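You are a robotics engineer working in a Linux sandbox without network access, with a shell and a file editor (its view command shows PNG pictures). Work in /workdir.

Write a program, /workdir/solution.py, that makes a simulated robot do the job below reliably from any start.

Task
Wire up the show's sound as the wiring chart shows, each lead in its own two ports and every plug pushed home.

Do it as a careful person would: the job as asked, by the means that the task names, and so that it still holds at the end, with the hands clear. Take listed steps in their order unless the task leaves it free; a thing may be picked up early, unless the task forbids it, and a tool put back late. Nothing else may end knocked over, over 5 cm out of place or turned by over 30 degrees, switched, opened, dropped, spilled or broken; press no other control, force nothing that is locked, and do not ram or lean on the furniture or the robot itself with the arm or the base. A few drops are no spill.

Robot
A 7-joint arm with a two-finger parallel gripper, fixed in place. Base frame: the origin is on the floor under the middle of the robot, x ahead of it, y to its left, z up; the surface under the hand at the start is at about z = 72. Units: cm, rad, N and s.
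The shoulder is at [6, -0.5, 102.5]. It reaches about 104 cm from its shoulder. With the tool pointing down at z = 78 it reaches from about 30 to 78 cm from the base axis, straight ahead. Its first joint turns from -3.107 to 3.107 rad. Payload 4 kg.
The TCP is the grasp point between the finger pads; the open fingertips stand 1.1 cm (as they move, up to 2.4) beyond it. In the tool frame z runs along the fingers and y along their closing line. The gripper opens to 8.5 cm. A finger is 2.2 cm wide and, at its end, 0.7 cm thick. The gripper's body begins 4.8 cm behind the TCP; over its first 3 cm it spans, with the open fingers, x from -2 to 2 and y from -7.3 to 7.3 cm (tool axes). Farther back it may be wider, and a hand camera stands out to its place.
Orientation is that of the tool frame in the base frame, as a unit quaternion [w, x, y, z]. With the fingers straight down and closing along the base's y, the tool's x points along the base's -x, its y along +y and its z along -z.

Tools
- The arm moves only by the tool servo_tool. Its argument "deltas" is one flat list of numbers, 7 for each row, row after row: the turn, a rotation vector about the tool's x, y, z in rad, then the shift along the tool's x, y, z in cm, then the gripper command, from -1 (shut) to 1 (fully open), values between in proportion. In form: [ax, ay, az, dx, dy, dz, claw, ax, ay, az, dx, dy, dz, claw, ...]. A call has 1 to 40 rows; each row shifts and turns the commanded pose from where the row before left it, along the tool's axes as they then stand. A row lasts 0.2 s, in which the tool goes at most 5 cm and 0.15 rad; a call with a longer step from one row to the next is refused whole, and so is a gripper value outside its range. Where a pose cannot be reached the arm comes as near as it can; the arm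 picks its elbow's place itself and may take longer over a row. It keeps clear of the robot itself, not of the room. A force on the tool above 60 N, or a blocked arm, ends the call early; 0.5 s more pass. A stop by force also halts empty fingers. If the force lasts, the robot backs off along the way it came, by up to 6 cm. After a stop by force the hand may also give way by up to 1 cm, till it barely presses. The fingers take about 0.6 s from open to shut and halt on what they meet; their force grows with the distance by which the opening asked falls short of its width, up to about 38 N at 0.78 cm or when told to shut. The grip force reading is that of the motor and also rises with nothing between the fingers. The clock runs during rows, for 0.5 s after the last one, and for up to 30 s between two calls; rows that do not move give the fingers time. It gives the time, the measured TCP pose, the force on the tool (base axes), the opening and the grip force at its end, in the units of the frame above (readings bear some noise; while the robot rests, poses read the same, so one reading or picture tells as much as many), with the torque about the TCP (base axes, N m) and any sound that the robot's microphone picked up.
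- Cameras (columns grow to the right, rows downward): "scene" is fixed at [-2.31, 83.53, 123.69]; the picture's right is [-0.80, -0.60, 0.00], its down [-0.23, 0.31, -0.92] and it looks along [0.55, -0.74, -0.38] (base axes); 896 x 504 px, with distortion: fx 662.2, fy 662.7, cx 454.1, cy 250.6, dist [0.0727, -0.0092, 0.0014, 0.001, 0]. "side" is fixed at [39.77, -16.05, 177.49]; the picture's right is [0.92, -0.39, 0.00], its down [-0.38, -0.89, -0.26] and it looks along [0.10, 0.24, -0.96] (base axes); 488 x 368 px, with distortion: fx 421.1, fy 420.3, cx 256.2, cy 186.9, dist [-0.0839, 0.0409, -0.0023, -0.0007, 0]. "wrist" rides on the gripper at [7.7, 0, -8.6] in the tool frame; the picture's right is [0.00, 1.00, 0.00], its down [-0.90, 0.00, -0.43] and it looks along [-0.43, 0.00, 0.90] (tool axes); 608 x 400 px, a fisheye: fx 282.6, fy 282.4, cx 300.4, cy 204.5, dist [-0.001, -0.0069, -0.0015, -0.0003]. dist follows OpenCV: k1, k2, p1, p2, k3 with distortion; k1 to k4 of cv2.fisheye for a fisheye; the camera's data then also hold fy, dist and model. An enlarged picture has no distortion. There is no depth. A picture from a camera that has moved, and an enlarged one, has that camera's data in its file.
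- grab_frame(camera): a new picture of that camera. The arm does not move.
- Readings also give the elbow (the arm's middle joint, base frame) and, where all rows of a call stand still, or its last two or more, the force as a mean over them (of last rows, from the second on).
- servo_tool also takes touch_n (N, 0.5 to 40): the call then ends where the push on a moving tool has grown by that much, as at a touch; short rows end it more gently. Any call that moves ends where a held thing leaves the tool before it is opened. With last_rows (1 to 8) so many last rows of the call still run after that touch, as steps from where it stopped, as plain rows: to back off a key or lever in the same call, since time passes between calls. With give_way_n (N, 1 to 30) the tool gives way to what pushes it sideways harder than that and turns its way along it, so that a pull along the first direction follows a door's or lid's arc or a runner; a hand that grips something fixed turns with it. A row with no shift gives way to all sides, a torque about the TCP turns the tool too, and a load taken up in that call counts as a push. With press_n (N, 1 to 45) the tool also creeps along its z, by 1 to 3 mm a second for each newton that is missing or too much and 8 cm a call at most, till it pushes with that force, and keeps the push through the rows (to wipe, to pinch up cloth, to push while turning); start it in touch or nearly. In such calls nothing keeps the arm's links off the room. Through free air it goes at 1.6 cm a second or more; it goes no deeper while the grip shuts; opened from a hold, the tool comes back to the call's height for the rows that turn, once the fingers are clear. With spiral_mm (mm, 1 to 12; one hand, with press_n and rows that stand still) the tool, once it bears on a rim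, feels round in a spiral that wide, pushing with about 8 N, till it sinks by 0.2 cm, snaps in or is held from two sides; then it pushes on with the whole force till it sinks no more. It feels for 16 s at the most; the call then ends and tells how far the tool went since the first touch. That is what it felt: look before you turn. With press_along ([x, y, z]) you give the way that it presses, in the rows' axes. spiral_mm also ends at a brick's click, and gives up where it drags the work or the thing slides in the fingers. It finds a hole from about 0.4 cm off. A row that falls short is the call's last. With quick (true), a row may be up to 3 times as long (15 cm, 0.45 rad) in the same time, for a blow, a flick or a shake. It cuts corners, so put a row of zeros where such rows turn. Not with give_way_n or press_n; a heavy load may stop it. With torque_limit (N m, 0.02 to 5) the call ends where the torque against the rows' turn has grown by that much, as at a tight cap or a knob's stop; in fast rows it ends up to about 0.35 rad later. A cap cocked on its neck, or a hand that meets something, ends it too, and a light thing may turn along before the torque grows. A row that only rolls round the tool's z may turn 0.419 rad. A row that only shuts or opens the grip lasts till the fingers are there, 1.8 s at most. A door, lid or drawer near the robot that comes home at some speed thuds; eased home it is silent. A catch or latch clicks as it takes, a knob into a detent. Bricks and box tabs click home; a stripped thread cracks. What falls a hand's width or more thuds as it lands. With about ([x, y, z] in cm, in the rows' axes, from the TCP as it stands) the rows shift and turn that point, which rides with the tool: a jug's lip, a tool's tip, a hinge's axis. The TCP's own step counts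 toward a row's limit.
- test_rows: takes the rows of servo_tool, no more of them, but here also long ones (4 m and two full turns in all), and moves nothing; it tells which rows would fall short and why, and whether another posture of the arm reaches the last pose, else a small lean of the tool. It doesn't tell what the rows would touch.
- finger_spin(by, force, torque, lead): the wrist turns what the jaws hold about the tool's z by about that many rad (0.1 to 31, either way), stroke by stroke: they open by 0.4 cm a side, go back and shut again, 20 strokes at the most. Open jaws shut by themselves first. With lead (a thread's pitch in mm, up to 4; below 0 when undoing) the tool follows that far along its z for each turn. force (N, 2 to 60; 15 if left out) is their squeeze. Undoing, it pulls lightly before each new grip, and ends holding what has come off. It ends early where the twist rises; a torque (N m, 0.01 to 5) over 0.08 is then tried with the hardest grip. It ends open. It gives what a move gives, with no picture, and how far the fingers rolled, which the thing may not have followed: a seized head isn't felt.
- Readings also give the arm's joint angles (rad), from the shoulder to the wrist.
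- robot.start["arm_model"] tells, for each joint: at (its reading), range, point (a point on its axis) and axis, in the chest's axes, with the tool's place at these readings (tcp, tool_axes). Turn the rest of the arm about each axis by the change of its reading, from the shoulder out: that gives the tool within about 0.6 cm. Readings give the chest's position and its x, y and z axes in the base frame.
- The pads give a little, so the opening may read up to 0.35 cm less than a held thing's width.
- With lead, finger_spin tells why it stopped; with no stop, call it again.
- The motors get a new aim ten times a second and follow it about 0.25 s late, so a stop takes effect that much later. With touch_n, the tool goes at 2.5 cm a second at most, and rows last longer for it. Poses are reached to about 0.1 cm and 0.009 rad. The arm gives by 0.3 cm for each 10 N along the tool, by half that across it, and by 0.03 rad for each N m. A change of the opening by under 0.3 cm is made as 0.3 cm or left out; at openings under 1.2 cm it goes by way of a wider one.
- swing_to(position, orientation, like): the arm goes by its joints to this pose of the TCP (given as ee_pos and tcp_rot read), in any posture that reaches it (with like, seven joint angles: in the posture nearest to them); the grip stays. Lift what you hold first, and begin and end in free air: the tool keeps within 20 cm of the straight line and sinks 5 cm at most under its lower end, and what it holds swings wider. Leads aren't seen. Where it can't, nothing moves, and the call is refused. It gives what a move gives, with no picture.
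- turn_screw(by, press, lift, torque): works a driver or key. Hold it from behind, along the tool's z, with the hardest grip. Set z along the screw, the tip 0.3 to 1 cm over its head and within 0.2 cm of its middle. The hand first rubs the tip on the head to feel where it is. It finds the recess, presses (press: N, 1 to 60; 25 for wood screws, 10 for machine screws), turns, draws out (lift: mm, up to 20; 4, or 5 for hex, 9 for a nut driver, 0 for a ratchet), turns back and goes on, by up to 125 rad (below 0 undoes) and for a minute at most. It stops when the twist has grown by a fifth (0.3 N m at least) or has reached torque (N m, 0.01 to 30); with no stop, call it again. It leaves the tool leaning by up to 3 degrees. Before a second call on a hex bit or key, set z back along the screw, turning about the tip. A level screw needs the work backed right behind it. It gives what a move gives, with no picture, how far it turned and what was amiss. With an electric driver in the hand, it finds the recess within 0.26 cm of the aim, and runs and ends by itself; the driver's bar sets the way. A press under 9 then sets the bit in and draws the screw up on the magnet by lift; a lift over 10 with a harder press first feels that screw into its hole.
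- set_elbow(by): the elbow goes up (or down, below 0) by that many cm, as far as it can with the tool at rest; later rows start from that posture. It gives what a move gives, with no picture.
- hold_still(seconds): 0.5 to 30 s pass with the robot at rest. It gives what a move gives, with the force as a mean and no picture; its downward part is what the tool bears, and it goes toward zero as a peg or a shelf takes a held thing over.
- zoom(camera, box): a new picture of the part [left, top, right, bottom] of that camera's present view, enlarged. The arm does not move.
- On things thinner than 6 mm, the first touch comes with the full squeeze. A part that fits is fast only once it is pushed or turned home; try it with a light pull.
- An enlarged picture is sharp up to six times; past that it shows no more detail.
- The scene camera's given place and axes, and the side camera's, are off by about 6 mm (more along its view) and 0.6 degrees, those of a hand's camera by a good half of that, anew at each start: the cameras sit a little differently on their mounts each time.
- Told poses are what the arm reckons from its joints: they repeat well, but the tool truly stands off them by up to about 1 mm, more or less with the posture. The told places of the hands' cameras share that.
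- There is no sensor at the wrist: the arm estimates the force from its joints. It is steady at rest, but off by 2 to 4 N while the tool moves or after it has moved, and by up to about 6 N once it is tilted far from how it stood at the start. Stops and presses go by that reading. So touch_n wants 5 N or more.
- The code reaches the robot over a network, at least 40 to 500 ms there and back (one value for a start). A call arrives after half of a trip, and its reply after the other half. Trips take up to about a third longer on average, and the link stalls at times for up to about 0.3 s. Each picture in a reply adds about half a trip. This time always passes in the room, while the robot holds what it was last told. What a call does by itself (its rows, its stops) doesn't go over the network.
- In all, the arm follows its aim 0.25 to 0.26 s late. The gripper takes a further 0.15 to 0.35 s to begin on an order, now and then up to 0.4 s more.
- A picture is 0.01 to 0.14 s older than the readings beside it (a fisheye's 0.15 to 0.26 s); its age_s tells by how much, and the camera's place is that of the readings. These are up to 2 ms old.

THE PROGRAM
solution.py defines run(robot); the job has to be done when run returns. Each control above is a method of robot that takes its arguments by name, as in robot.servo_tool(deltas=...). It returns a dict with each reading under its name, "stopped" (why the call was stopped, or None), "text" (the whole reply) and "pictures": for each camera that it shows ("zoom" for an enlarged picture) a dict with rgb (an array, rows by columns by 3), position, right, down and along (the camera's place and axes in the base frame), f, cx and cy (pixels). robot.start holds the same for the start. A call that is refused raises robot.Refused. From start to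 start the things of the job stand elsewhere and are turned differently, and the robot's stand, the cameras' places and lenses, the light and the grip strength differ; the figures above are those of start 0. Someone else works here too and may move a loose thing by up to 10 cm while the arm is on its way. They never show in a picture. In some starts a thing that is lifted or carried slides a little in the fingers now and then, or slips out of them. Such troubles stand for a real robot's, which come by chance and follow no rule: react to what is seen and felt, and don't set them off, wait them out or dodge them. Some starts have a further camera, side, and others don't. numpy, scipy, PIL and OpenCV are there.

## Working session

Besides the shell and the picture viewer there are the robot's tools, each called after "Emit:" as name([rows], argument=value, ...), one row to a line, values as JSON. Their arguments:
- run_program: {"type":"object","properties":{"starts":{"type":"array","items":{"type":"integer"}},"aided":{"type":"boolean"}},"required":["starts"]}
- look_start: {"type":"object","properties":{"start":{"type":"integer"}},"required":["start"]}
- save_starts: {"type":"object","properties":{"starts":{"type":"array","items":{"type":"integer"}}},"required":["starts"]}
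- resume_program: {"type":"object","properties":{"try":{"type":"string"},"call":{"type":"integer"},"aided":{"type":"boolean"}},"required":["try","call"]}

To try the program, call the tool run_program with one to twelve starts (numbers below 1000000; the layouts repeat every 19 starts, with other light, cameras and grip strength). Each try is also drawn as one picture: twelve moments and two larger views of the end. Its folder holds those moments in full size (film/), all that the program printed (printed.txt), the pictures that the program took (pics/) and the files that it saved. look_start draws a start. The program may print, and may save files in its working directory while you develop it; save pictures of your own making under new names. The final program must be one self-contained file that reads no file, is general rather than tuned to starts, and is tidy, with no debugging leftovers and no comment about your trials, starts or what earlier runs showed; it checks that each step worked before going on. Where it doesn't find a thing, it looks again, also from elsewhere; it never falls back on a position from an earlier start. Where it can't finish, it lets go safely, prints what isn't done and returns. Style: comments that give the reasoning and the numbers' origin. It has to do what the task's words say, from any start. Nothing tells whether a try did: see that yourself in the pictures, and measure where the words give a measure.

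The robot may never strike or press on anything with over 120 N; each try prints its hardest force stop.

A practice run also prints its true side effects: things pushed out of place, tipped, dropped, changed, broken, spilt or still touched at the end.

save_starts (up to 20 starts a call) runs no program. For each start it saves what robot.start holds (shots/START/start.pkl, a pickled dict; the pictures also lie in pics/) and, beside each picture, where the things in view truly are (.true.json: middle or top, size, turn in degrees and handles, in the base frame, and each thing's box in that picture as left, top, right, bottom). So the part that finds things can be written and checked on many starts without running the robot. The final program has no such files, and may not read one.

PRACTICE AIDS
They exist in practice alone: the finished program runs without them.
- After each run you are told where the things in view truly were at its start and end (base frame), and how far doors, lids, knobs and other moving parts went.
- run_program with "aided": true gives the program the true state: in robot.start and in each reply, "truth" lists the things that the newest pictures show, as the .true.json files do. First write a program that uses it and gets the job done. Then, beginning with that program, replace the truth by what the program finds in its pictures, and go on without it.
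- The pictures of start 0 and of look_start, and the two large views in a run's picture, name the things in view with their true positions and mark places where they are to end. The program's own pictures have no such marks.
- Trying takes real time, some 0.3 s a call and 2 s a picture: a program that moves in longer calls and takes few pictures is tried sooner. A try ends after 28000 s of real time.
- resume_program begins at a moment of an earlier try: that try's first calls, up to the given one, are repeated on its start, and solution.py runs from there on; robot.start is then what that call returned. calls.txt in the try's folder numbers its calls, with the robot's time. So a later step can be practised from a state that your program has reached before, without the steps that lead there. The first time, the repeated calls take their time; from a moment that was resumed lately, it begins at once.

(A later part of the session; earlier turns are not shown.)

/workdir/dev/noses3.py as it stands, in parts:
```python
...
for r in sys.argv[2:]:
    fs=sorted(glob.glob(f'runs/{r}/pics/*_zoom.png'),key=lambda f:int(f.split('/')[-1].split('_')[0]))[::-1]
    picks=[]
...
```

View /workdir/dev/chk/n2.png

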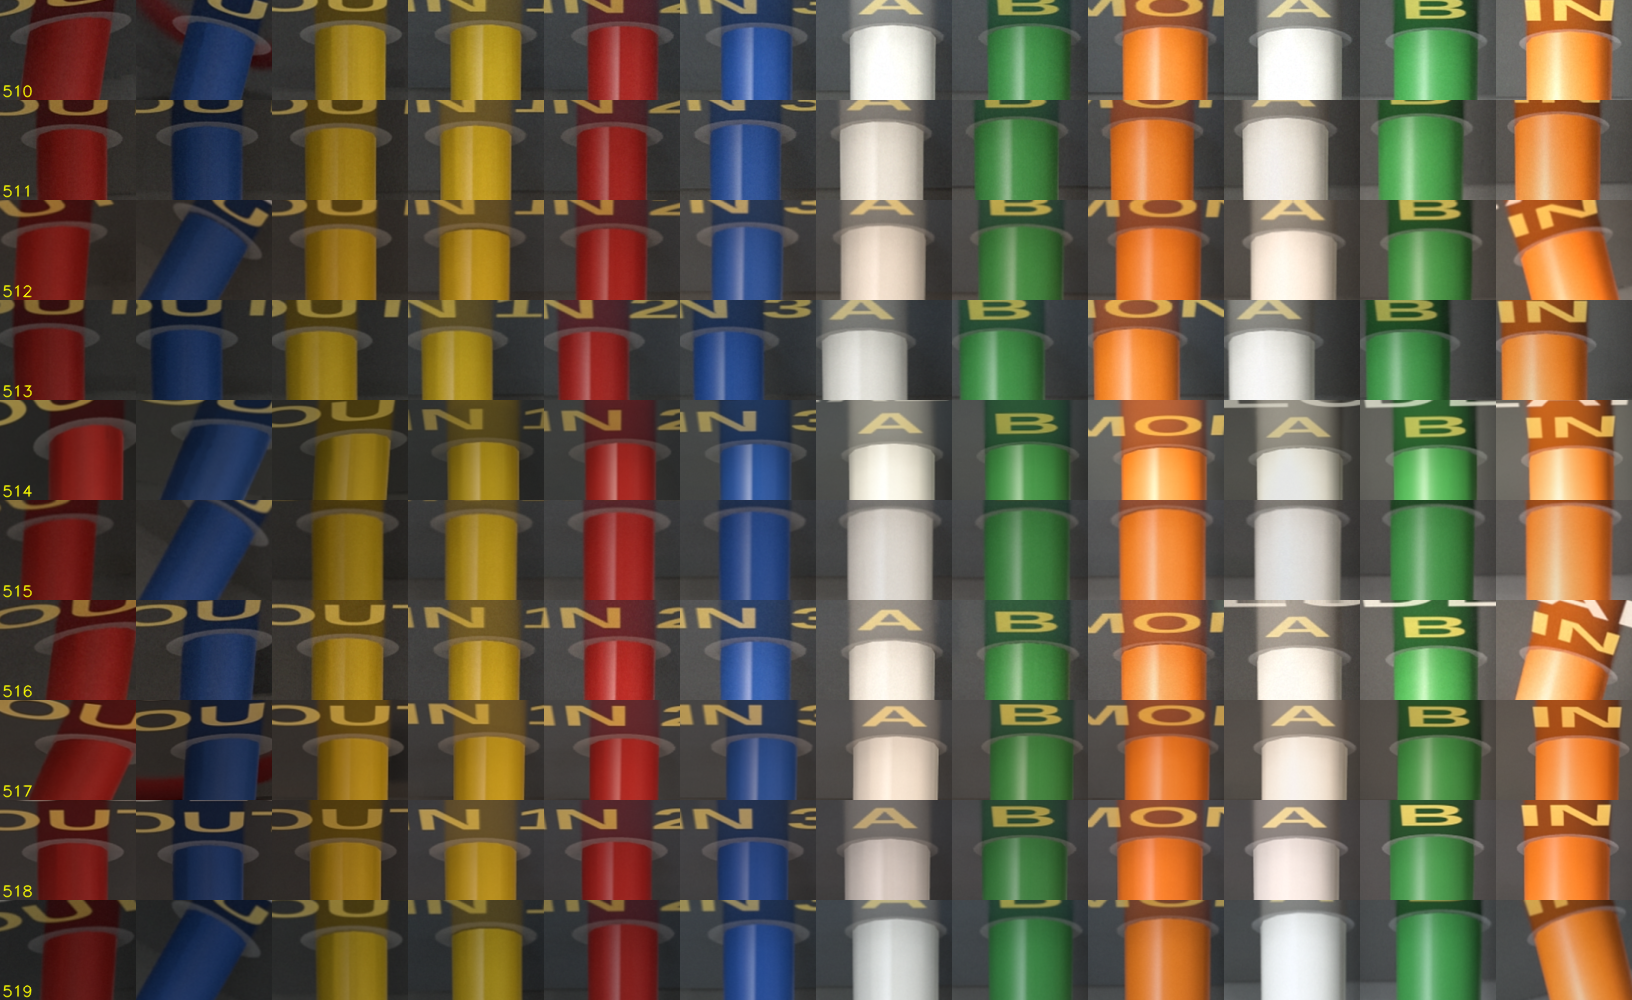

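```bash
cd /workdir && head -30 runs/071_start519/calls.txt | cut -c1-250; grep -n -i "stop" runs/071_start519/calls.txt | cut -c1-300 | head -30; grep -n "stopped on its way" -B25 -A5 solution.py | head -120
```

```text
1 1.4 s test_rows
2 8.7 s servo_tool
3 9.0 s zoom
4 9.5 s test_rows
5 12.4 s servo_tool
6 12.6 s zoom
7 13.1 s test_rows
8 15.9 s servo_tool
9 16.1 s zoom
10 16.6 s test_rows
11 19.4 s servo_tool
12 19.6 s zoom
13 20.1 s test_rows
14 25.7 s servo_tool
15 25.9 s zoom
16 26.4 s test_rows
17 29.6 s servo_tool
18 29.8 s zoom
19 30.3 s test_rows
20 32.9 s servo_tool
21 33.1 s zoom
22 33.6 s test_rows
23 36.8 s servo_tool
24 37.0 s zoom
25 37.5 s test_rows
26 40.2 s servo_tool
27 40.5 s zoom
28 41.0 s test_rows
29 43.5 s servo_tool
30 43.7 s zoom
1575-
1576-    def is_clear(self, way, margin):
1577-        """Whether the hand keeps that margin through the poses, or what it has at their ends."""
1578-        poses = []
1579-        for a, b in zip(way, way[1:]):
1580-            # A pose every 1.5 cm; a turn counts at the camera, 12 cm from the fingertips.
1581-            length = np.linalg.norm((b - a) * (1, 1, 1, 12, 12, 12))
1582-            poses.append(np.linspace(a, b, 2 + int(length / 1.5)))
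1583-        clear = self.desk.clearance(np.concatenate(poses), self.arm.opening)
1584-        return clear.min() > min(margin, clear[0] - 0.1, clear[-1] - 0.1)
1585-
1586-    def travel(self, goal):
1587-        """Take the empty hand to a pose, straight or else by way of a height above the boxes."""
1588-        arm = self.arm
1589-        up, over = raised(arm.aim, 4, 18), raised(goal, 4, 18)
1590-        for way in ([goal], [over, goal], [up, goal], [up, over, goal]):
1591-            if self.is_clear([arm.aim, *way], 1.5) and arm.can(*way):
1592-                break
1593-        else:
1594-            self.tidy_posture(goal)
1595-            way = [over, goal]
1596-            if not arm.can(*way):
1597-                raise Trouble("a pose is out of reach")
1598-        if not arm.arrive(*way):
1599-            self.rise()
1600:            raise Trouble("the arm was stopped on its way")
1601-
1602-    def rise(self):
1603-        """Lift the empty hand gently, to a height that no cord reaches from its ports.
1604-
1605-        A loop of cord can catch round the fingertips, and a pull only tightens it.  It drops
```

```bash
cd /workdir && ls runs/071_start519/film; python3 - <<'E'
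import glob,cv2,numpy as np
ims=[]
for r in sorted(glob.glob('runs/071_*')):
    im=cv2.imread(r+'/film.png'); print(r,im.shape)
E
sed -n 1602,1640p solution.py; grep -n "def arrive" -A32 solution.py; grep -n "cm apart, not" -B45 -A12 solution.py
```

```text
00_0s.png
01_51s.png
02_93s.png
03_122s.png
04_173s.png
05_245s.png
06_341s.png
07_474s.png
08_656s.png
09_774s.png
10_913s.png
11_1035s.png
runs/071_start510 (1000, 1280, 3)
runs/071_start511 (1000, 1280, 3)
runs/071_start512 (1000, 1280, 3)
runs/071_start513 (1000, 1280, 3)
runs/071_start514 (1000, 1280, 3)
runs/071_start515 (1000, 1280, 3)
runs/071_start516 (1000, 1280, 3)
runs/071_start517 (1000, 1280, 3)
runs/071_start518 (1000, 1280, 3)
runs/071_start519 (1000, 1280, 3)
    def rise(self):
        """Lift the empty hand gently, to a height that no cord reaches from its ports.

        A loop of cord can catch round the fingertips, and a pull only tightens it.  It drops
        off when the hand goes low and towards the ports, which gives it slack.
        """
        arm = self.arm
        for aside in (0, -6, 12, -6):
            arm.move(raised(arm.aim, 8, 26), step=2, touch_n=TOUCH)
            slack = np.r_[-10, arm.aim[1] + aside, 7, arm.aim[3], 0, 0]
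            caught = arm.reply["stopped"]
            if not (caught and self.is_clear([arm.aim, slack], 1.0) and arm.can(slack)):
                return
            arm.move(slack, rest=STILL)

    def tidy_posture(self, near):
        """Go by the joints into the plain posture, high up and far from the boxes."""
        arm = self.arm
        arm.move(raised(arm.aim, 6, 26))
        arm.swing(np.r_[-15, np.clip(near[1], -28, 28), 28, near[3], 0, 0])

    # Looking.

    def view_from(self, eye, yaw, points):
        """Take the camera to about that place, and look at the points."""
        pose = viewing_pose(self.arm, points, eye, yaw)
        self.travel(pose)
        if eye[2] > 30 and not self.arm.is_plain():
            # Up here the posture can be put right.  If not, the view is just as good.
            with contextlib.suppress(self.arm.robot.Refused):
                self.arm.swing(pose)
            self.travel(pose)
        return self.arm.look(points)

    def tile(self, low, high, height, yaw=0.0, x=None):
        """A view of a part of the table from above it, or from that x, with the part's corners.

        Glare changes with the camera's place.  Where there is too much, the part is also seen
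        from either side, though not from beyond the row of ports, and the dimmest view is kept.
307:    def arrive(self, *poses, **options):
308-        """Move, and come to rest exactly at the last pose, which has to be in free air.
309-
310-        Rows count from the robot's own aim, and that shifts when the hand bears on
311-        something.  A miss beyond the task's 0.1 cm and 0.009 rad is such a shift.
312-        """
313-        if not self.move(*poses, rest=STILL, **options):
314-            return False
315-        miss = np.abs(self.measured() - self.aim)
316-        if miss[:3].max() < 0.12 and miss[3:].max() < 0.011:
317-            return True
318-        self.aim = self.measured()
319-        return self.move(poses[-1], rest=STILL)
320-
321-    def grip(self, opening):
322-        """Drive the fingers to this opening; gives the opening that they reached."""
323-        self.opening = opening
324-        return self.call("servo_tool", deltas=self.deltas([np.zeros(6)]))["opening"]
325-
326-    def swing(self, pose):
327-        """Go to the pose by the joints, into the plain posture with the elbow up.
328-
329-        Close to the robot the wrist may have turned over.  Turning it back takes the hand
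330-        round a cone as wide as the wrist is bent, and a wide one is refused.  It is then done
331-        high above the chart, with the fingers along the forearm.
332-        """
333-        try:
334-            self.swing_direct(pose)
335-        except self.robot.Refused:
336-            azimuth = self.azimuth(pose[:3])
337-            tip = self.frame.from_base(self.shoulder) + 43 * heading(azimuth)
338-            straight = np.r_[tip[:2], 42, azimuth, rad(58), 0]
339-            if self.can(straight):
1698-        arm = self.arm
1699-        arm.opening = grasp.opening
1700-        self.planner.failed.append(grasp)       # if the place comes up again, this didn't work
1701-        self.travel(grasp.above(7))
1702-        try:
1703-            if not (arm.arrive(grasp.above(1.6), step=1.5, touch_n=TOUCH)
1704-                    and arm.move(grasp.pose, step=0.6, rest=2, touch_n=TOUCH)):
1705-                raise Trouble("the arm was stopped over the table")
1706-            # The arm is soft: on a cord, 0.45 cm thick, it stays high and feels next to nothing.
1707-            if arm.measured()[2] > grasp.pose[2] + (0.3 if grasp.kind == "cord" else 0.2):
1708-                raise Trouble("a finger came down on something")
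1709-            if grasp.kind in ("cord", "barrel"):
1710-                # A little lower still.  That puts some 5 N on a cord, and keeps leaning fingers
1711-                # on the table as they shut.
1712-                arm.move(shifted(grasp.pose, (0, 0, -0.12)), rest=1)
1713-            if grasp.kind in ("plug", "barrel"):
1714-                self.feel_barrel(grasp.plug.size[0])
1715-            if grasp.kind != "cord":
1716-                arm.grip(0.0)
1717-                self.check_grip(CORD_R if grasp.kind == "edge" else grasp.plug.size[0])
1718-            yield
1719-        finally:
1720-            self.let_go(grasp.opening and grasp.opening + 0.4)
1721-
1722-    def feel_barrel(self, radius):
1723-        """Close the fingers gently to just over a barrel's width, to feel that it is alone.
1724-
1725-        A cord beside it adds 0.2 to 0.3 cm, and the reading is good to 0.06.  Under the full
1726-        squeeze that cord is a wedge, which shoots the barrel out and jolts the hand.  The
1727-        fingers go by their least steps, 0.3 cm.
1728-        """
1729-        arm, loose = self.arm, 2 * radius + 0.1
1730-        for opening in np.arange(loose, arm.opening - 0.2, 0.3)[::-1]:
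1731-            arm.grip(opening)
1732-        arm.move(arm.aim, rest=2)       # a step's call may end before the fingers are at rest
1733-        if arm.reply["opening"] > loose + 0.09:
1734-            raise Trouble("something is caught between a finger and the barrel")
1735-
1736-    def is_held(self, radius):
1737-        # The pads give, so the reading may be up to 0.35 short (the task's figure).
1738-        return -0.35 < self.arm.reply["opening"] - 2 * radius < 0.15
1739-
1740-    def check_grip(self, radius):
1741-        if not self.is_held(radius):
1742-            opening = self.arm.reply["opening"]
1743:            raise Trouble(f"the fingers are {opening:.2f} cm apart, not {2 * radius:.2f}")
1744-
1745-    def let_go(self, opening):
1746-        """Open the fingers, if they have closed on something, and draw them straight back."""
1747-        arm = self.arm
1748-        if opening > arm.opening + 0.5:
1749-            arm.grip(opening)
1750-        arm.aim = arm.measured()
1751-        # At a port the fingers first leave the box, lest they scrape up its front.
1752-        away = shifted(arm.aim, (-0.5 * (arm.aim[0] > -3 and arm.aim[2] > 2), 0, 0))
1753-        arm.move(away, shifted(away, -7 * tool_axes(away)[:, 2]), step=2)
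1754-
1755-    def shift(self, top, grasp):
```

View /workdir/runs/071_start519/film.png

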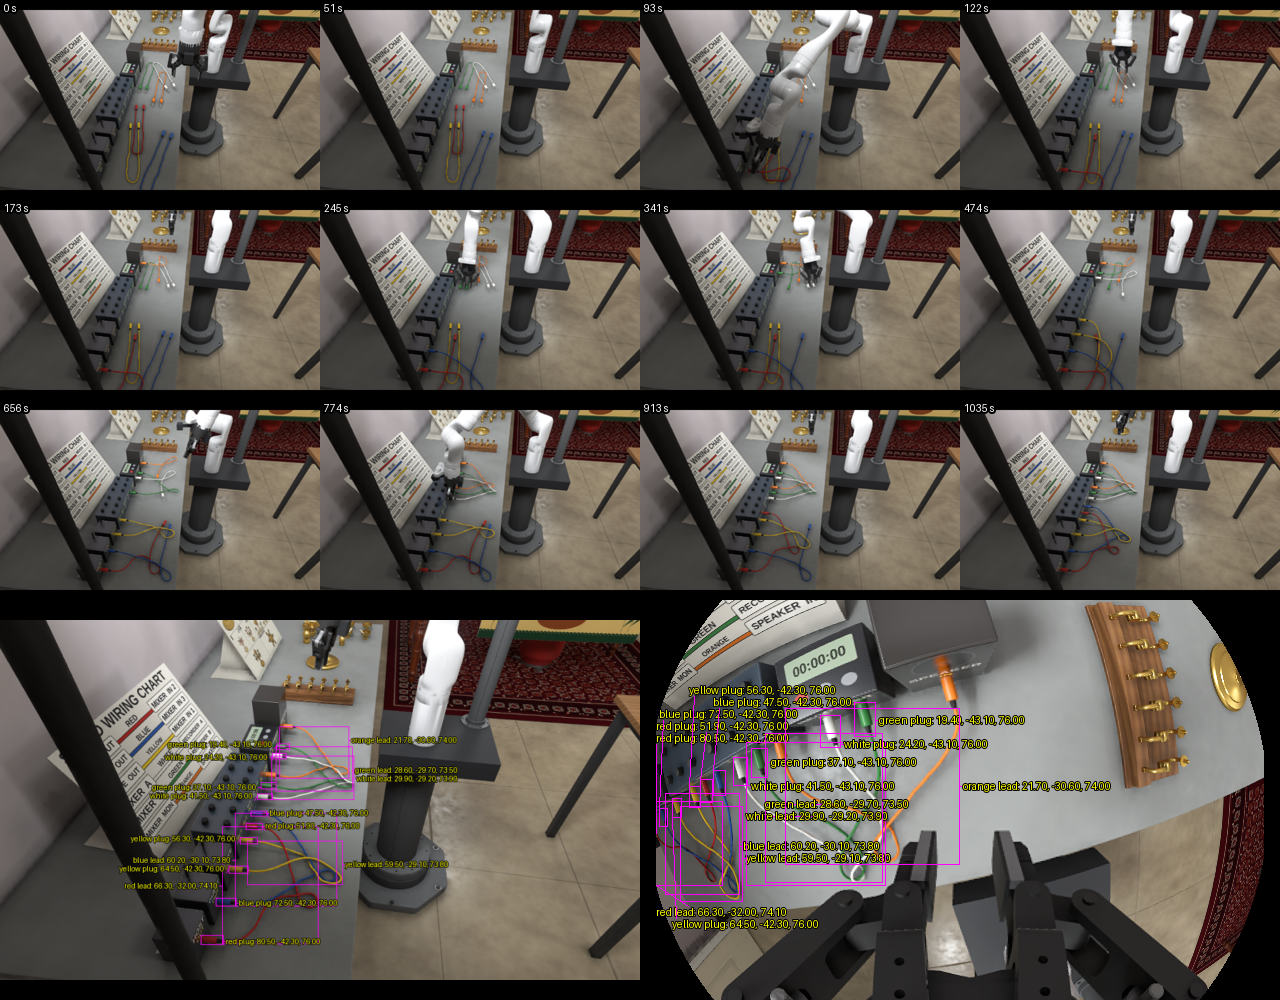

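```bash
cd /workdir && sed -n 225,320p solution.py; python3 - <<'E'
L=[l.split() for l in open('runs/071_start519/calls.txt')]
s=''
prev=0
out=[]
for l in L:
    n=int(l[0]);t=float(l[1]);k={'test_rows':'t','servo_tool':'S','zoom':'Z','grab_frame':'G','swing_to':'W','hold_still':'H','set_elbow':'E'}.get(l[3],l[3])
    out.append(f"{k}{t-prev:.0f}" + (f"[{n}@{t:.0f}]" if n%20==0 else '')); prev=t
print(' '.join(out))
print([l for l in L if len(l)>4][:20])
E
```

```text
        poses[..., 3] = azimuth + wrap(poses[..., 3] - azimuth)
        return poses

    def strain(self, poses):
        """How hard poses are on the arm, elbow up: 0 is easy, from 1 on they are shunned.

        Joint 4 lets the wrist be 24.4 to 73.5 cm from the shoulder, joint 6 bends 2.04 rad
        and joint 7 turns 3.05 rad.  Near those ends the arm swings its elbow far out.
        """
        axes = tool_axes(poses)
        wrist = poses[..., :3] - self.wrist_to_tip * axes[..., 2]
        line = wrist - self.frame.from_base(self.shoulder)
        span = np.linalg.norm(line, axis=-1)
        corner = (self.forearm ** 2 + span ** 2 - self.upper_arm ** 2) / (2 * self.forearm * span)
        slope = np.arcsin(line[..., 2] / span) - np.arccos(np.clip(corner, -1, 1))
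        azimuth = self.azimuth(wrist)
        forearm = heading(azimuth) * np.cos(slope)[..., None]
        forearm[..., 2] = np.sin(slope)
        bend = np.arccos(np.clip((forearm * axes[..., 2]).sum(-1), -1, 1))
        twist = np.abs(wrap(poses[..., 3] - azimuth))
        over_base = np.linalg.norm(line[..., :2], axis=-1)
        return np.max([(32 - span) / 6.5, (span - 66) / 6, (bend - 1.6) / 0.3, (twist - 2.0) / 0.95,
                       (22 - over_base) / 10, np.zeros_like(span)], axis=0)

    # Moving.

    def call(self, name, **arguments):
        self.reply = getattr(self.robot, name)(**arguments)
        return self.reply

    def rows(self, poses, step, turn=0.14):
        """Rows from the present aim through the poses, each with the pose it ends at.

        The turns stay just under the task's limits: 0.15 rad, or 0.419 for a plain roll.
        """
        rows, last = [], self.aim
        for goal in poses:
            start, change = last, goal - last
            angle = np.linalg.norm(change[3:])
            plain_roll = not np.any(np.abs(np.r_[start[4:], goal[4:], change[:3]]) > 1e-6)
            count = max((np.linalg.norm(change[:3]) + TIP * np.linalg.norm(change[4:])) / step,
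                        angle * (1 + abs(np.sin(goal[5]))) ** 0.5 / (0.4 if plain_roll else turn))
            for share in np.linspace(0, 1, int(count) + 2)[1:]:
                pose = start + share * change
                a, b = tool_axes(last), tool_axes(pose)
                shift = (pose[:3] - TIP * b[:, 2] - last[:3] + TIP * a[:, 2]) @ a
                rows.append((np.r_[Rotation.from_matrix(a.T @ b).as_rotvec(), shift], pose))
                last = pose
        return rows

    def deltas(self, steps):
        claw = 2 * self.opening / FULL_OPEN - 1
        return [float(v) for step in steps for v in (*step, claw)]

    def can(self, *poses):
        """Whether the arm, from its present posture, can follow this way."""
        # A long way is tested in coarser steps, as a call takes 40 rows at the most.
        for step, turn in ((4.0, 0.14), (8.0, 0.3), (20.0, 0.7)):
            rows = self.rows(poses, step, turn)
            if len(rows) <= 40:
                break
        try:
            reply = self.robot.test_rows(deltas=self.deltas(r for r, _ in rows))
        except self.robot.Refused:
            return False
        return "fall short" not in reply["text"]

    def move(self, *poses, step=4.0, rest=0, **options):
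        """Go through the poses, step cm to a row, then stand for rest rows.

        Gives False if the arm was stopped or fell short.
        """
        rows = self.rows(poses, step) + [(np.zeros(6), poses[-1])] * rest
        for i in range(0, len(rows), 40):
            part = rows[i:i + 40]
            reply = self.call("servo_tool", deltas=self.deltas(r for r, _ in part), **options)
            self.aim = part[-1][1]
            if reply["stopped"] or "out of reach" in reply["text"]:
                self.aim = self.measured()
                return False
        return True

    def arrive(self, *poses, **options):
        """Move, and come to rest exactly at the last pose, which has to be in free air.

        Rows count from the robot's own aim, and that shifts when the hand bears on
        something.  A miss beyond the task's 0.1 cm and 0.009 rad is such a shift.
        """
        if not self.move(*poses, rest=STILL, **options):
            return False
        miss = np.abs(self.measured() - self.aim)
        if miss[:3].max() < 0.12 and miss[3:].max() < 0.011:
            return True
        self.aim = self.measured()
        return self.move(poses[-1], rest=STILL)

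t1 S7 Z0 t0 S3 Z0 t0 S3 Z0 t0 S3 Z0 t0 S6 Z0 t0 S3 Z0 t0 S3[20@33] Z0 t0 S3 Z0 t0 S3 Z0 t0 S2 Z0 t1 S7 Z0 Z0 Z0 Z0 Z0 Z0 Z0 Z0[40@54] Z0 Z0 Z0 Z0 Z0 t0 S4 Z0 t0 S3 Z0 t0 S3 Z0 t1 S3 Z0 t0 S2 S4[60@78] S2 S1 S2 S1 S1 S1 t0 S6 Z0 S2 S6 S1 S2 t0 S2 Z0 t0 S3 Z0 t0[80@110] S3 Z0 t0 S3 Z0 t1 S4 Z0 t0 S2 S4 S2 S1 S1 S1 S1 S2 t0 S5 Z0[100@142] S2 S5 S1 S2 t0 S2 Z0 t0 S4 t0 S2 W8 W4 t0 S2 Z0 t0 S3 S2 Z0[120@180] t0 S3 Z0 t1 S2 Z0 t0 S3 S4 S2 S1 S2 S1 S1 S1 t0 S5 Z0 S2 S6[140@216] S1 S2 t0 S2 Z0 t0 S2 Z0 t0 S3 Z0 t0 S3 Z0 t1 S4 Z0 t0 S2 S4[160@244] S2 S1 S1 S2 S1 S1 t0 S5 S2 Z0 S2 S5 S1 S2 t0 S2 Z0 t1 S2 W5[180@279] t0 S2 Z0 t0 S3 S2 Z0 t0 S3 Z0 t2 S4 S4 S2 S1 t0 S3 S2 S8 t0[200@315] S2 S2 Z0 t0 S3 Z0 t0 S3 Z0 t1 S4 Z0 t0 S2 S2 S4 S2 S1 S1 S1[220@345] S1 t0 S5 S2 Z0 S2 S6 S1 S2 t0 S2 Z0 t0 S2 Z0 t0 S3 Z0 t0 S3[240@377] Z0 t1 S2 Z0 t0 S3 S4 S2 S1 S1 S1 S1 S1 t0 S5 Z0 S2 S6 S1 S2[260@412] t0 S2 Z0 t0 S2 Z0 t0 S3 Z0 t0 S3 Z0 t1 S4 Z0 t0 S3 S3 S2 S1[280@440] S1 S1 S1 S1 t0 S4 Z0 S2 S6 S1 S2 t0 S2 Z0 t0 S2 Z0 t0 S3 Z0[300@469] t0 S3 Z0 t1 S4 Z0 t0 S2 S3 S2 S1 S1 S2 S1 S2 t0 S5 Z0 S2 S6[320@507] S1 S2 t0 S2 Z0 t1 S3 W4 t0 S2 Z0 t1 S3 Z0 t0 S3 S2 Z0 t2 S3[340@535] S2 S4 S2 S1 t0 S7 S2 S8 t0 S3 Z0 t0 S3 S2 Z0 t0 S3 Z0 t1 S4[360@576] Z0 t1 S2 S4 S2 S2 t0 S3 S2 Z0 t0 S4 W7 t0 S2 Z0 t0 S2 Z0 t0[380@608] S2 S2 Z0 t2 S4 S4 S2 S1 t0 S2 S2 S8 t0 S6 S2 Z0 t0 S4 W6 t0[400@656] S2 Z0 t0 S3 Z0 t0 S2 S2 Z0 t1 S5 S2 Z0 t0 S2 S4 S2 S1 S1 S1[420@686] S1 S1 t0 S4 Z0 S2 S5 S1 S2 t0 S2 Z0 t0 S4 W5 t0 S2 Z0 t0 S4[440@721] S2 W6 t0 S2 Z0 t0 S2 Z0 t0 S2 S2 Z0 t1 S4 S2 Z0 t0 S2 S4 S2[460@754] S2 S1 S1 S1 S2 t0 S5 Z0 S2 S6 S1 S2 t0 S2 Z0 t0 S4 W3 t0 S2[480@790] Z0 t0 S4 W6 t0 S2 Z0 t0 S2 Z0 t0 S2 S2 Z0 t1 S2 Z0 t0 S3 S4[500@821] S2 S2 S1 S1 S1 S2 t0 S5 Z0 S2 S5 S1 S2 t0 S2 Z0 t0 S3 Z0 t0[520@852] S2 Z0 t0 S3 S2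 Z0 t0 S4 W6 t0 S2 Z0 t1 S5 S2 Z0 t0 S4 S1 S2[540@887] t0 S4 W9 t0 S2 Z0 t0 S3 Z0 t0 S3 W4 t0 S2 Z0 t2 S4 S2 Z0 t1[560@923] S2 S4 S2 S1 S1 S1 S1 t0 S3 S1 S2 S8 t0 S5 Z0 t0 S3 Z0 t0 S3[580@963] S2 Z0 t1 S4 Z0 t0 S2 S4 S2 S1 S1 S2 S1 S1 t0 S4 Z0 S2 S5 S1[600@997] S2 t0 S2 Z0 t0 S3 Z0 t0 S3 Z0 t1 S2 Z0 t0 S2 Z0 t0 S2 Z0 t0[620@1016] S2 Z0 t0 S2 Z0 t0 S2 Z0 t1 S2 Z0 t0 S2 Z0 t1 S2 Z0 t0 S2 Z0[640@1033] S2
[]
```

```bash
cd /workdir && cat dev/t5.py | head -90; cat dev/build.sh
```

```text
WIRING = {"red": ("HOST OUT", "MIXER IN 2"), "blue": ("GUEST OUT", "MIXER IN 3"), "yellow": ("STOVE OUT", "MIXER IN 1"),
          "white": ("MIXER A", "RECORDER A"), "green": ("MIXER B", "RECORDER B"), "orange": ("MIXER MON", "SPEAKER IN")}

#!/bin/bash
# build.sh [test-file]  -> solution.py with harness ; build.sh final -> clean
cd /workdir
if [ "$1" = final ]; then cat dev/src/*.py | grep -vE '^\s*(say|note)\(|global FIT' > solution.py; else cat dev/src/*.py $@ dev/debug.py > solution.py; fi
cat dev/src/*.py > dev/sol.py
python3 -m py_compile solution.py && wc -l solution.py
```

```bash
cd /workdir && cat > solution.py <<'E'
def run(robot):
    print(robot.start["text"])
    print(robot.start["stopped"])
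    robot.grab_frame(camera="scene")
    robot.grab_frame(camera="wrist")
E
sed -n 530,545p runs/071_start519/calls.txt; ls runs/071_start519/pics | tail -45 | grep png | tr '\n' ' '
```

```text
530 870.3 s test_rows
531 871.8 s servo_tool
532 872.0 s zoom
533 873.2 s test_rows
534 877.9 s servo_tool
535 879.5 s servo_tool
536 879.7 s zoom
537 880.1 s test_rows
538 883.6 s servo_tool
539 884.5 s servo_tool
540 887.0 s servo_tool
541 887.3 s test_rows
542 891.5 s servo_tool
543 900.2 s swing_to
544 900.4 s test_rows
545 902.0 s servo_tool
588_zoom.png 598_zoom.png 601_zoom.png 608_zoom.png 612_zoom.png 628_zoom.png 631_zoom.png 636_zoom.png 639_zoom.png 651_zoom.png 658_zoom.png 661_zoom.png 664_zoom.png 667_zoom.png 671_zoom.png 674_zoom.png 677_zoom.png 680_zoom.png 683_zoom.png 686_zoom.png 689_zoom.png 692_zoom.png 695_zoom.png 
```

Emit:
resume_program(try="071_start519", call=539)

```text
start 519: the program ran to its end; ended at 932 s after 2 calls; force stops 0; side effects: none; picture: runs/072_start519/film.png
truly, at the start (base frame, cm): red lead middle [58.6, -34.6, 72.3]; red plug middle [43.6, -35.4, 72.6], turned -81.0 degrees; red plug middle [44.1, -39.2, 72.6], turned -81.0 degrees; blue lead middle [73.5, -24.2, 72.3]; blue plug middle [59.1, -19.4, 72.6], turned 69.0 degrees; blue plug middle [58.4, -23.1, 72.6], turned 31.0 degrees; yellow lead middle [70.7, -34.0, 72.3]; yellow plug middle [55.6, -35.3, 72.6], turned -70.0 degrees; yellow plug middle [56.4, -39.0, 72.6], turned 65.0 degrees; white lead middle [11.8, -30.7, 72.5]; white plug middle [24.6, -21.3, 72.7], turned -67.0 degrees; white plug middle [27.1, -25.5, 72.7], turned -62.0 degrees; green lead middle [13.5, -38.6, 72.3]; green plug middle [29.3, -36.8, 72.7],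 turned 63.0 degrees; green plug middle [29.3, -40.5, 72.7], turned -78.0 degrees; orange lead middle [23.0, -29.4, 72.3]
truly, at the end (base frame, cm): red lead middle [70.8, -26.8, 73.2]; red plug middle [80.5, -42.3, 76.0], turned 180.0 degrees; red plug middle [51.3, -21.0, 72.6], turned 93.0 degrees; blue lead middle [72.4, -24.8, 73.3]; blue plug middle [72.5, -42.3, 76.0], turned 179.0 degrees; blue plug middle [55.8, -19.1, 72.6], turned 71.0 degrees; yellow lead middle [55.8, -28.2, 73.3]; yellow plug middle [64.5, -42.3, 76.0], turned 12.0 degrees; yellow plug middle [42.5, -36.3, 72.6], turned -42.0 degrees; white lead middle [26.0, -27.3, 72.8]; white plug middle [24.2, -43.1, 76.0], turned -178.0 degrees; white plug middle [40.9, -33.3, 72.7], turned 80.0 degrees; green lead middle [27.7, -31.2, 73.7]; green plug middle [19.4, -43.1, 76.0], turned -33.0 degrees; green plug middle [35.1, -41.6, 72.7], turned 60.0 degrees; orange lead middle [20.6, -30.1, 74.1]
clock: 931.6
ee_pos: [55.56, -20.76, 81.59]
tcp_rot: [-0.146, 0.053, 0.988, 0.006]
wrist_force: [1.6, -1.3, -2.3]
moment: [0.19, 0.37, 0.06]
opening: 2.2
grip_force: 0.0
joint angles: [-3.06, -1.381, -1.6, 1.072, -1.154, 1.817, -2.22]
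elbow: [47.19, 4.61, 109.81]
out of reach, approached as far as the arm can: row 1 (row 1: joint 1 at its end (1 is at the shoulder); short by 0.5 cm and 0.017 rad)
joints allow a turn about the tool's z of: [0.873, -5.236]
chest position: [0.0, -0.0, 102.51]
chest axes: [[1.0, 0.0, 0.0], [0.0, 1.0, 0.0], [0.0, 0.0, 1.0]]
None
```

```bash
cd /workdir && cp dev/final_v4.py solution.py && cmp solution.py runs/071_start519/solution.py && echo restored
```

```text
restored
```

```bash
cd /workdir && grep -n "check_grip\|is_held" solution.py; python3 - <<'E'
for s in (512,):
    L=[l.split() for l in open(f'runs/071_start{s}/calls.txt')]
    prev=0;out=[]
    for l in L:
        n=int(l[0]);t=float(l[1]);k={'test_rows':'t','servo_tool':'S','zoom':'Z','grab_frame':'G','swing_to':'W','hold_still':'H','set_elbow':'E'}.get(l[3],l[3])
        out.append(f"{k}{t-prev:.0f}" + (f"[{n}@{t:.0f}]" if n%20==0 else '')); prev=t
    print(' '.join(out))
E
sed -n 1755,1900p solution.py
```

```text
1717:                self.check_grip(CORD_R if grasp.kind == "edge" else grasp.plug.size[0])
1736:    def is_held(self, radius):
1740:    def check_grip(self, radius):
1741:        if not self.is_held(radius):
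1841:            self.check_grip(size[0])
1889:                if self.is_held(plug.size[0]) and arm.aim[2] > 2:   # lay it back, don't drop it
1911:            if self.is_held(radius):
t1 S4 W4 S2 Z0 t0 S3 Z0 t0 S3 Z0 t0 S3 Z0 t0 S6 Z0 t0 S3 Z0[20@30] t0 S3 Z0 t0 S3 Z0 t0 S3 Z0 t0 S2 Z0 t0 S7 Z0 Z0 Z0 Z0 Z0 Z0[40@52] Z0 Z0 Z0 Z0 Z0 Z0 Z0 t0 S4 Z0 t0 S3 Z0 t0 S3 Z0 t1 S2 Z0 t0[60@69] S3 S3 S2 S1 S1 S1 S1 S1 t0 S6 S1 Z0 S2 S6 S2 S2 t0 S2 S1 Z0[80@107] t0 S2 Z0 t0 S3 Z0 t0 S3 Z0 t1 S4 Z0 t0 S2 S2 S3 S2 S1 S1 S1[100@134] S1 S1 t0 S5 Z0 S2 S7 S1 S2 t0 S2 Z0 t0 S3 t0 S2 W7 W4 t0 S1[120@174] Z0 t0 S3 S2 Z0 t0 S3 Z0 t1 S3 Z0 t0 S2 S3 S2 S1 S1 S1 S1 S1[140@200] t0 S5 Z0 S2 S6 S1 S2 t0 S2 Z0 t0 S2 Z0 t0 S3 Z0 t0 S3 Z0 t1[160@229] S4 Z0 t0 S2 S4 S2 S1 S1 S1 S1 S1 t0 S4 Z0 S2 Z0 S2 S6 S1 S2[180@264] t0 S2 Z0 t0 S2 Z0 t0 S3 Z0 t0 S3 S1 Z0 t2 S4 S2 S3 S2 S1 t0[200@291] S3 S2 S8 t0 S2 S1 Z0 t0 S3 Z0 t0 S3 Z0 t1 S4 Z0 t0 S2 S3 S2[220@326] S1 S1 S1 S1 S1 t0 S5 Z0 S2 S5 S1 S2 t0 S2 Z0 t0 S2 Z0 t0 S3[240@356] Z0 t0 S3 Z0 t1 S2 Z0 t0 S4 S3 S2 S1 S1 S1 S1 S1 t0 S6 Z0 S2[260@386] S7 S2 S2 t0 S2 Z0 t0 S2 Z0 t0 S3 Z0 t0 S3 Z0 t2 S3 Z0 t0 S2[280@416] S4 S2 S1 S1 S1 S1 t0 S4 S1 S2 S8 t0 S4 Z0 t0 S3 Z0 t0 S3 W3[300@456] t0 S1 Z0 t1 S4 S2 Z0 t0 S2 S3 S2 S1 S1 S1 S1 S1 t0 S5 Z0 S2[320@485] S6 S1 S2 t0 S2 Z0 t0 S2 Z0 t0 S3 Z0 t0 S3 Z0 t1 S4 Z0 t0 S2[340@512] S3 S2 S1 S1 S1 S1 S1 t0 S5 Z0 S2 S6 S1 S2 t0 S2 Z0 t0 S3 W4[360@549] t0 S2 Z0 t0 S3 S1 Z0 t0 S3 Z0 t2 S4 Z0 t1 S2 S4 S2 S1 S1 S1[380@576] S1 S2 S2 t0 S4 S2 Z0 t0 S2 Z0 t0 S2 S1 Z0 t0 S4 S1 W6 t0 S2[400@608] Z0 t2 S5 S1 S4 S2 S1 t0 S6 S2 S8 t0 S4 S1 Z0 t0 S2 Z0 t0 S2[420@650] Z0 t0 S4 W6 t0 S1 Z0 t2 S6 S3 S2 S1 t0 S4 S2 S8 t0 S2 Z0 t0[440@693] S2 Z0 t0 S2 Z0 t0 S4 S2 W6 t0 S1 Z0 t1 S6 Z0 t0 S2 S3 S2 S1[460@728] S1 S1 S1 S1 t0 S4 Z0 S2 S5 S1 S2 t0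 S2 S1 Z0 t0 S3 S2 Z0 t0[480@756] S2 Z0 t0 S2 Z0 t0 S4 W7 t0 S2 Z0 t1 S2 Z0 t0 S2 S3 S2 S1 S1[500@788] S1 S1 S1 t0 S4 S1 Z0 S2 S6 S1 S2 t0 S2 Z0 t0 S4 W6 t0 S2 Z0[520@823] t0 S4 W6 t0 S1 Z0 t0 S2 Z0 t0 S2 S1 Z0 t1 S2 Z0 t0 S2 S2 S3[540@853] S2 S1 S1 S1 S1 S1 t0 S4 Z0 S2 S5 S1 S2 t0 S2 Z0 t0 S3 S1 Z0[560@883] t0 S2 Z0 t0 S2 Z0 t0 S4 S2 W7 t0 S1 Z0 t1 S3 Z0 t0 S2 S3 S1[580@915] S2 S1 S1 S1 S1 S1 t0 S5 Z0 S2 S7 S1 S2 t0 S2 Z0 t0 S3 Z0 t0[600@947] S2 Z0 t0 S2 Z0 t0 S2 Z0 t0 S2 Z0 t0 S2 S2 S1 S4 S3 S2 S2 t0[620@973] S2 S1 Z0 t0 S2 Z0 t0 S2 Z0 t0 S2 Z0 t0 S2 Z0 t0 S2 Z0 t0 S2[640@990] S2 Z0 t0 S2 Z0 S1
    def shift(self, top, grasp):
        """Get a plug out into the open, by its barrel or by its cord."""
        arm, plug = self.arm, grasp.plug
        if grasp.kind == "barrel":      # there is little room round it, so look closely
            rough, grasp = grasp, self.planner.barrel_pinch(*self.look_again(grasp))
            if grasp is None:
                self.planner.failed.append(rough)
                raise Trouble("seen from close by, the plug can't be pinched")
            grasp.plug = plug
            self.planner.set_goal(top, top.trace(plug), grasp, self.anchor(plug.colour))
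            way = [grasp.above(HOP)] + [shifted(grasp.goal, (0, 0, z)) for z in (HOP, 0.2)]
        else:
            way = [shifted(grasp.goal, (0, 0, -0.12))]
        with self.holding(grasp):
            if not (self.is_clear([arm.aim, *way], 0.3) and arm.can(*way)):
                raise Trouble("no way to an open place was found")
            arm.move(*way, step=0.6, touch_n=SNAG)      # the next look tells how far it got
        self.rise()

    def haul(self, grasp):
        """Get a plug that hangs over the table's edge back onto the table.

        Sliding its cord wouldn't do: let go, it runs back under the plug's weight.
        """
        arm = self.arm
        way = self.planner.hoisting_way(grasp, self.anchor(grasp.plug.colour))
        with self.holding(grasp):
            for pose in way:
                if not (self.is_clear([arm.aim, pose], 0.5)
                        and arm.move(pose, step=1.0, touch_n=SNAG)):
                    raise Trouble(f"the {grasp.plug.colour} cord could not be hauled up")
        self.rise()

    def carry(self, first, last):
        """Take a plug through the first poses, turn it well away from the boxes and go on
        through the last ones.  It passes over the cords that arch out of the ports."""
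        arm = self.arm
        for x, z in ((-10, 6.5), (-8, 8), (-13, 6.5), (-7, 12), (-10, 16)):
            out, turned = [np.r_[min(p[0], x), p[1], z, p[3:]] for p in (first[-1], last[0])]
            for middle in ([turned], [out, turned]):
                way = [*first, *middle, *last]
                if self.is_clear([first[-1], *middle, last[0]], 1.0) and arm.can(*way):
                    if not arm.arrive(*way, step=2.5):
                        raise Trouble("the plug slipped out, or the arm was stopped")
                    return
        raise Trouble("no way was found to carry the plug")

    def press(self, name, force, spiral):
        """Push the plug in the fingers into that port; True if it was heard to snap in.

        With a spiral, so many mm wide, the robot feels its own way.  With none it keeps to
        a line for 3 s.  As the wrist yields, the fingertips swing round it, and only a line
        along the chord of that arc keeps them at the port's height and the plug straight.
        """
        arm = self.arm

        def push(rows, newtons, along, **options):
            return arm.call("servo_tool", deltas=arm.deltas([np.zeros(6)] * rows), press_n=newtons,
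                            press_along=along.tolist(), **options)["text"]

        if spiral:
            text = push(3, force, tool_axes(arm.aim)[0], spiral_mm=spiral)
        else:
            # The push is eased off in the end, or the hand would spring at the box on letting
            # go.  8 N is more than the force reading's error, so the plug is never pulled.
            chord = np.array([np.cos(SAG / 2), 0, np.sin(SAG / 2)])
            text = push(15, force, chord) + push(10, 8, chord)
        arm.aim = arm.measured()
        if "snap" in text:
            self.heard.add(name)
        return "snap" in text

    def before_port(self, hold, port, back):
        """The hand's pose that has the barrel's front that far before the port."""
        roll = self.planner.port_roll(hold, port, slack=0.4)
        if roll is None:
            raise Trouble("the port can't be reached with the plug held like this")
        return self.arm.unwound(hold.pose(port - (back, 0, 0), roll))

    def line_up(self, grasp, hold, port):
        """Measure the plug in the fingers, and set its pin 1.5 cm before the port.

        It may have lain askew on a cord, or have slid on the way.  Gives the new hold.
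        """
        arm, size = self.arm, grasp.plug.size
        for _ in range(3):
            self.check_grip(size[0])
            ends = hold.at(np.array([-BARREL - SLEEVE, size[2] + 1.2]))
            view = arm.look(placed(arm.measured(), np.r_[ends - (0, 1.5, 0), ends + (0, 1.5, 0)]))
            seen = measure_hold(view, arm.measured(), hold, size) or hold
            change, hold = np.linalg.norm(seen.at(size[2]) - hold.at(size[2])), seen
            if change < 0.3:        # within the reach of the spiral
                break
            arm.arrive(self.before_port(hold, port, size[2] + 1.5), step=1.2)
        return hold

    def insert(self, grasp, hold, name):
        """From before the port, feel for the hole with the pin and push it in."""
        arm, port, pin = self.arm, self.desk.ports[name], grasp.plug.size[2]
        for spiral in (3, 6):
            hold = self.line_up(grasp, hold, port)
            arm.move(self.before_port(hold, port, pin + 0.3), step=1.2)
            if self.press(name, PUSH, spiral):
                return
            if placed(arm.aim, hold.front[None])[0, 0] > 0.5 - pin:     # in, but not home
                return
            again = self.before_port(hold, port, pin + 1.5)
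            arm.arrive(shifted(arm.aim, (-1, 0, 0)), again, step=1.2)
        raise Trouble("the pin did not find the hole")

    def plug_in(self, rough, name):
        """Take a plug from the table to the port of that name."""
        arm, port = self.arm, self.desk.ports[name]
        top, plug = self.look_again(rough)
        grasp = self.planner.for_plugging(top, plug, port)
        if grasp is None or grasp.cost > rough.cost + 2:
            self.planner.failed.append(rough)
            raise Trouble("seen from close by, the plug can't be taken")
        pin = plug.size[2]
        with self.holding(grasp):
            grasp.pose = arm.measured()
            hold, lifted = grasp.hold(), [grasp.above(6)]
            from_tip = np.arange(0, pin + 1, 0.1)
            over_pin = top.read(top.heights(plug), plug.at(BARREL / 2 + pin - from_tip))
            crossed = from_tip[over_pin > 0]
            if len(crossed):
                # Draw the pin out from under the cord that crosses it, or it would hook it.
                back = np.r_[-(crossed.max() + 0.7) * heading(plug.yaw), 0, 0, 0]
                if self.is_clear([arm.aim, grasp.above(0.3) + back], 0.3):
                    lifted = [grasp.above(0.3) + back, grasp.above(6) + back]
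            try:
                self.carry(lifted, [self.before_port(hold, port, pin + 1.5)])
                self.insert(grasp, hold, name)
            except Trouble:
                if self.is_held(plug.size[0]) and arm.aim[2] > 2:   # lay it back, don't drop it
                    self.carry([shifted(arm.aim, (-3, 0, 0))], [grasp.above(6), grasp.above(0.5)])
                raise
        self.desk.plugged[name] = None
        self.see_home(name)
        self.planner.failed.remove(grasp)
        self.tries[plug.colour] = 0

    def push_home(self, name, gap, spiral):
        """Take a plug that stands out of its port again, and push it as hard as a plug needs.

        The hand starts with more tilt, as it sags more, and near the barrel's rear, as that
```

View /workdir/runs/071_start512/film.png

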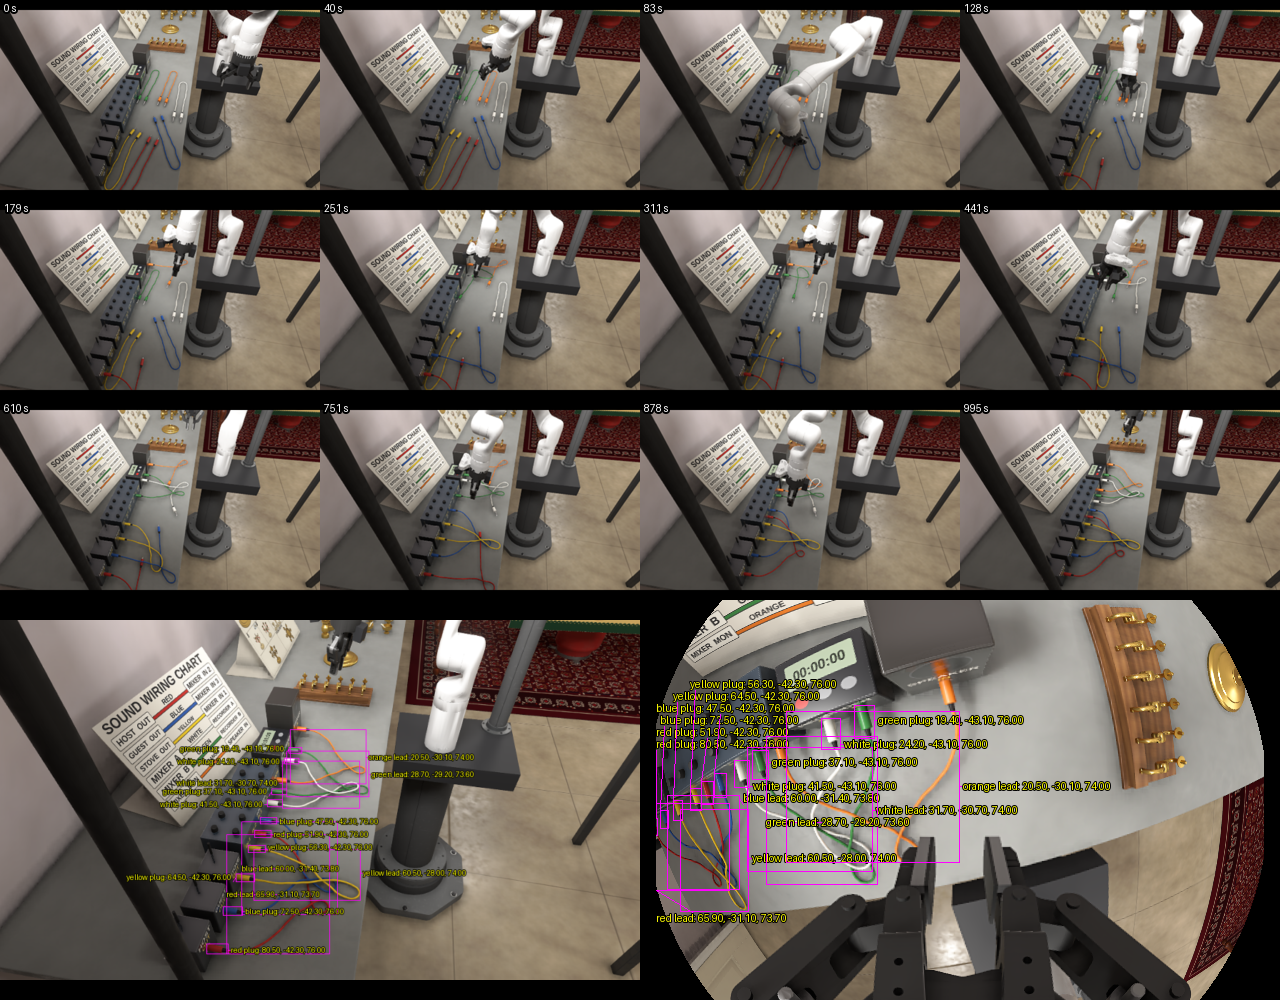

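```bash
cd /workdir && python3 - <<'E'
import glob,cv2,numpy as np
r='runs/071_start512'
L=[l.split() for l in open(r+'/calls.txt')]
z=[int(l[0]) for l in L if l[3]=='zoom']
fs=sorted(glob.glob(r+'/pics/*_zoom.png'),key=lambda f:int(f.split('/')[-1].split('_')[0]))
print(len(z),len(fs))
ims=[]
for n,f in zip(z,fs):
    if 365<=n<=402:
        im=cv2.imread(f);s=min(520/im.shape[1],420/im.shape[0]);im=cv2.resize(im,None,fx=s,fy=s,interpolation=cv2.INTER_AREA)
        c=np.zeros((420,520,3),np.uint8);c[:im.shape[0],:im.shape[1]]=im
        cv2.putText(c,str(n),(4,20),0,0.7,(0,255,255),2);ims.append(c)
while len(ims)%3:ims.append(np.zeros((420,520,3),np.uint8))
cv2.imwrite('dev/chk/e512.png',np.vstack([np.hstack(ims[i:i+3]) for i in range(0,len(ims),3)]))
E
```

```text
132 132
```

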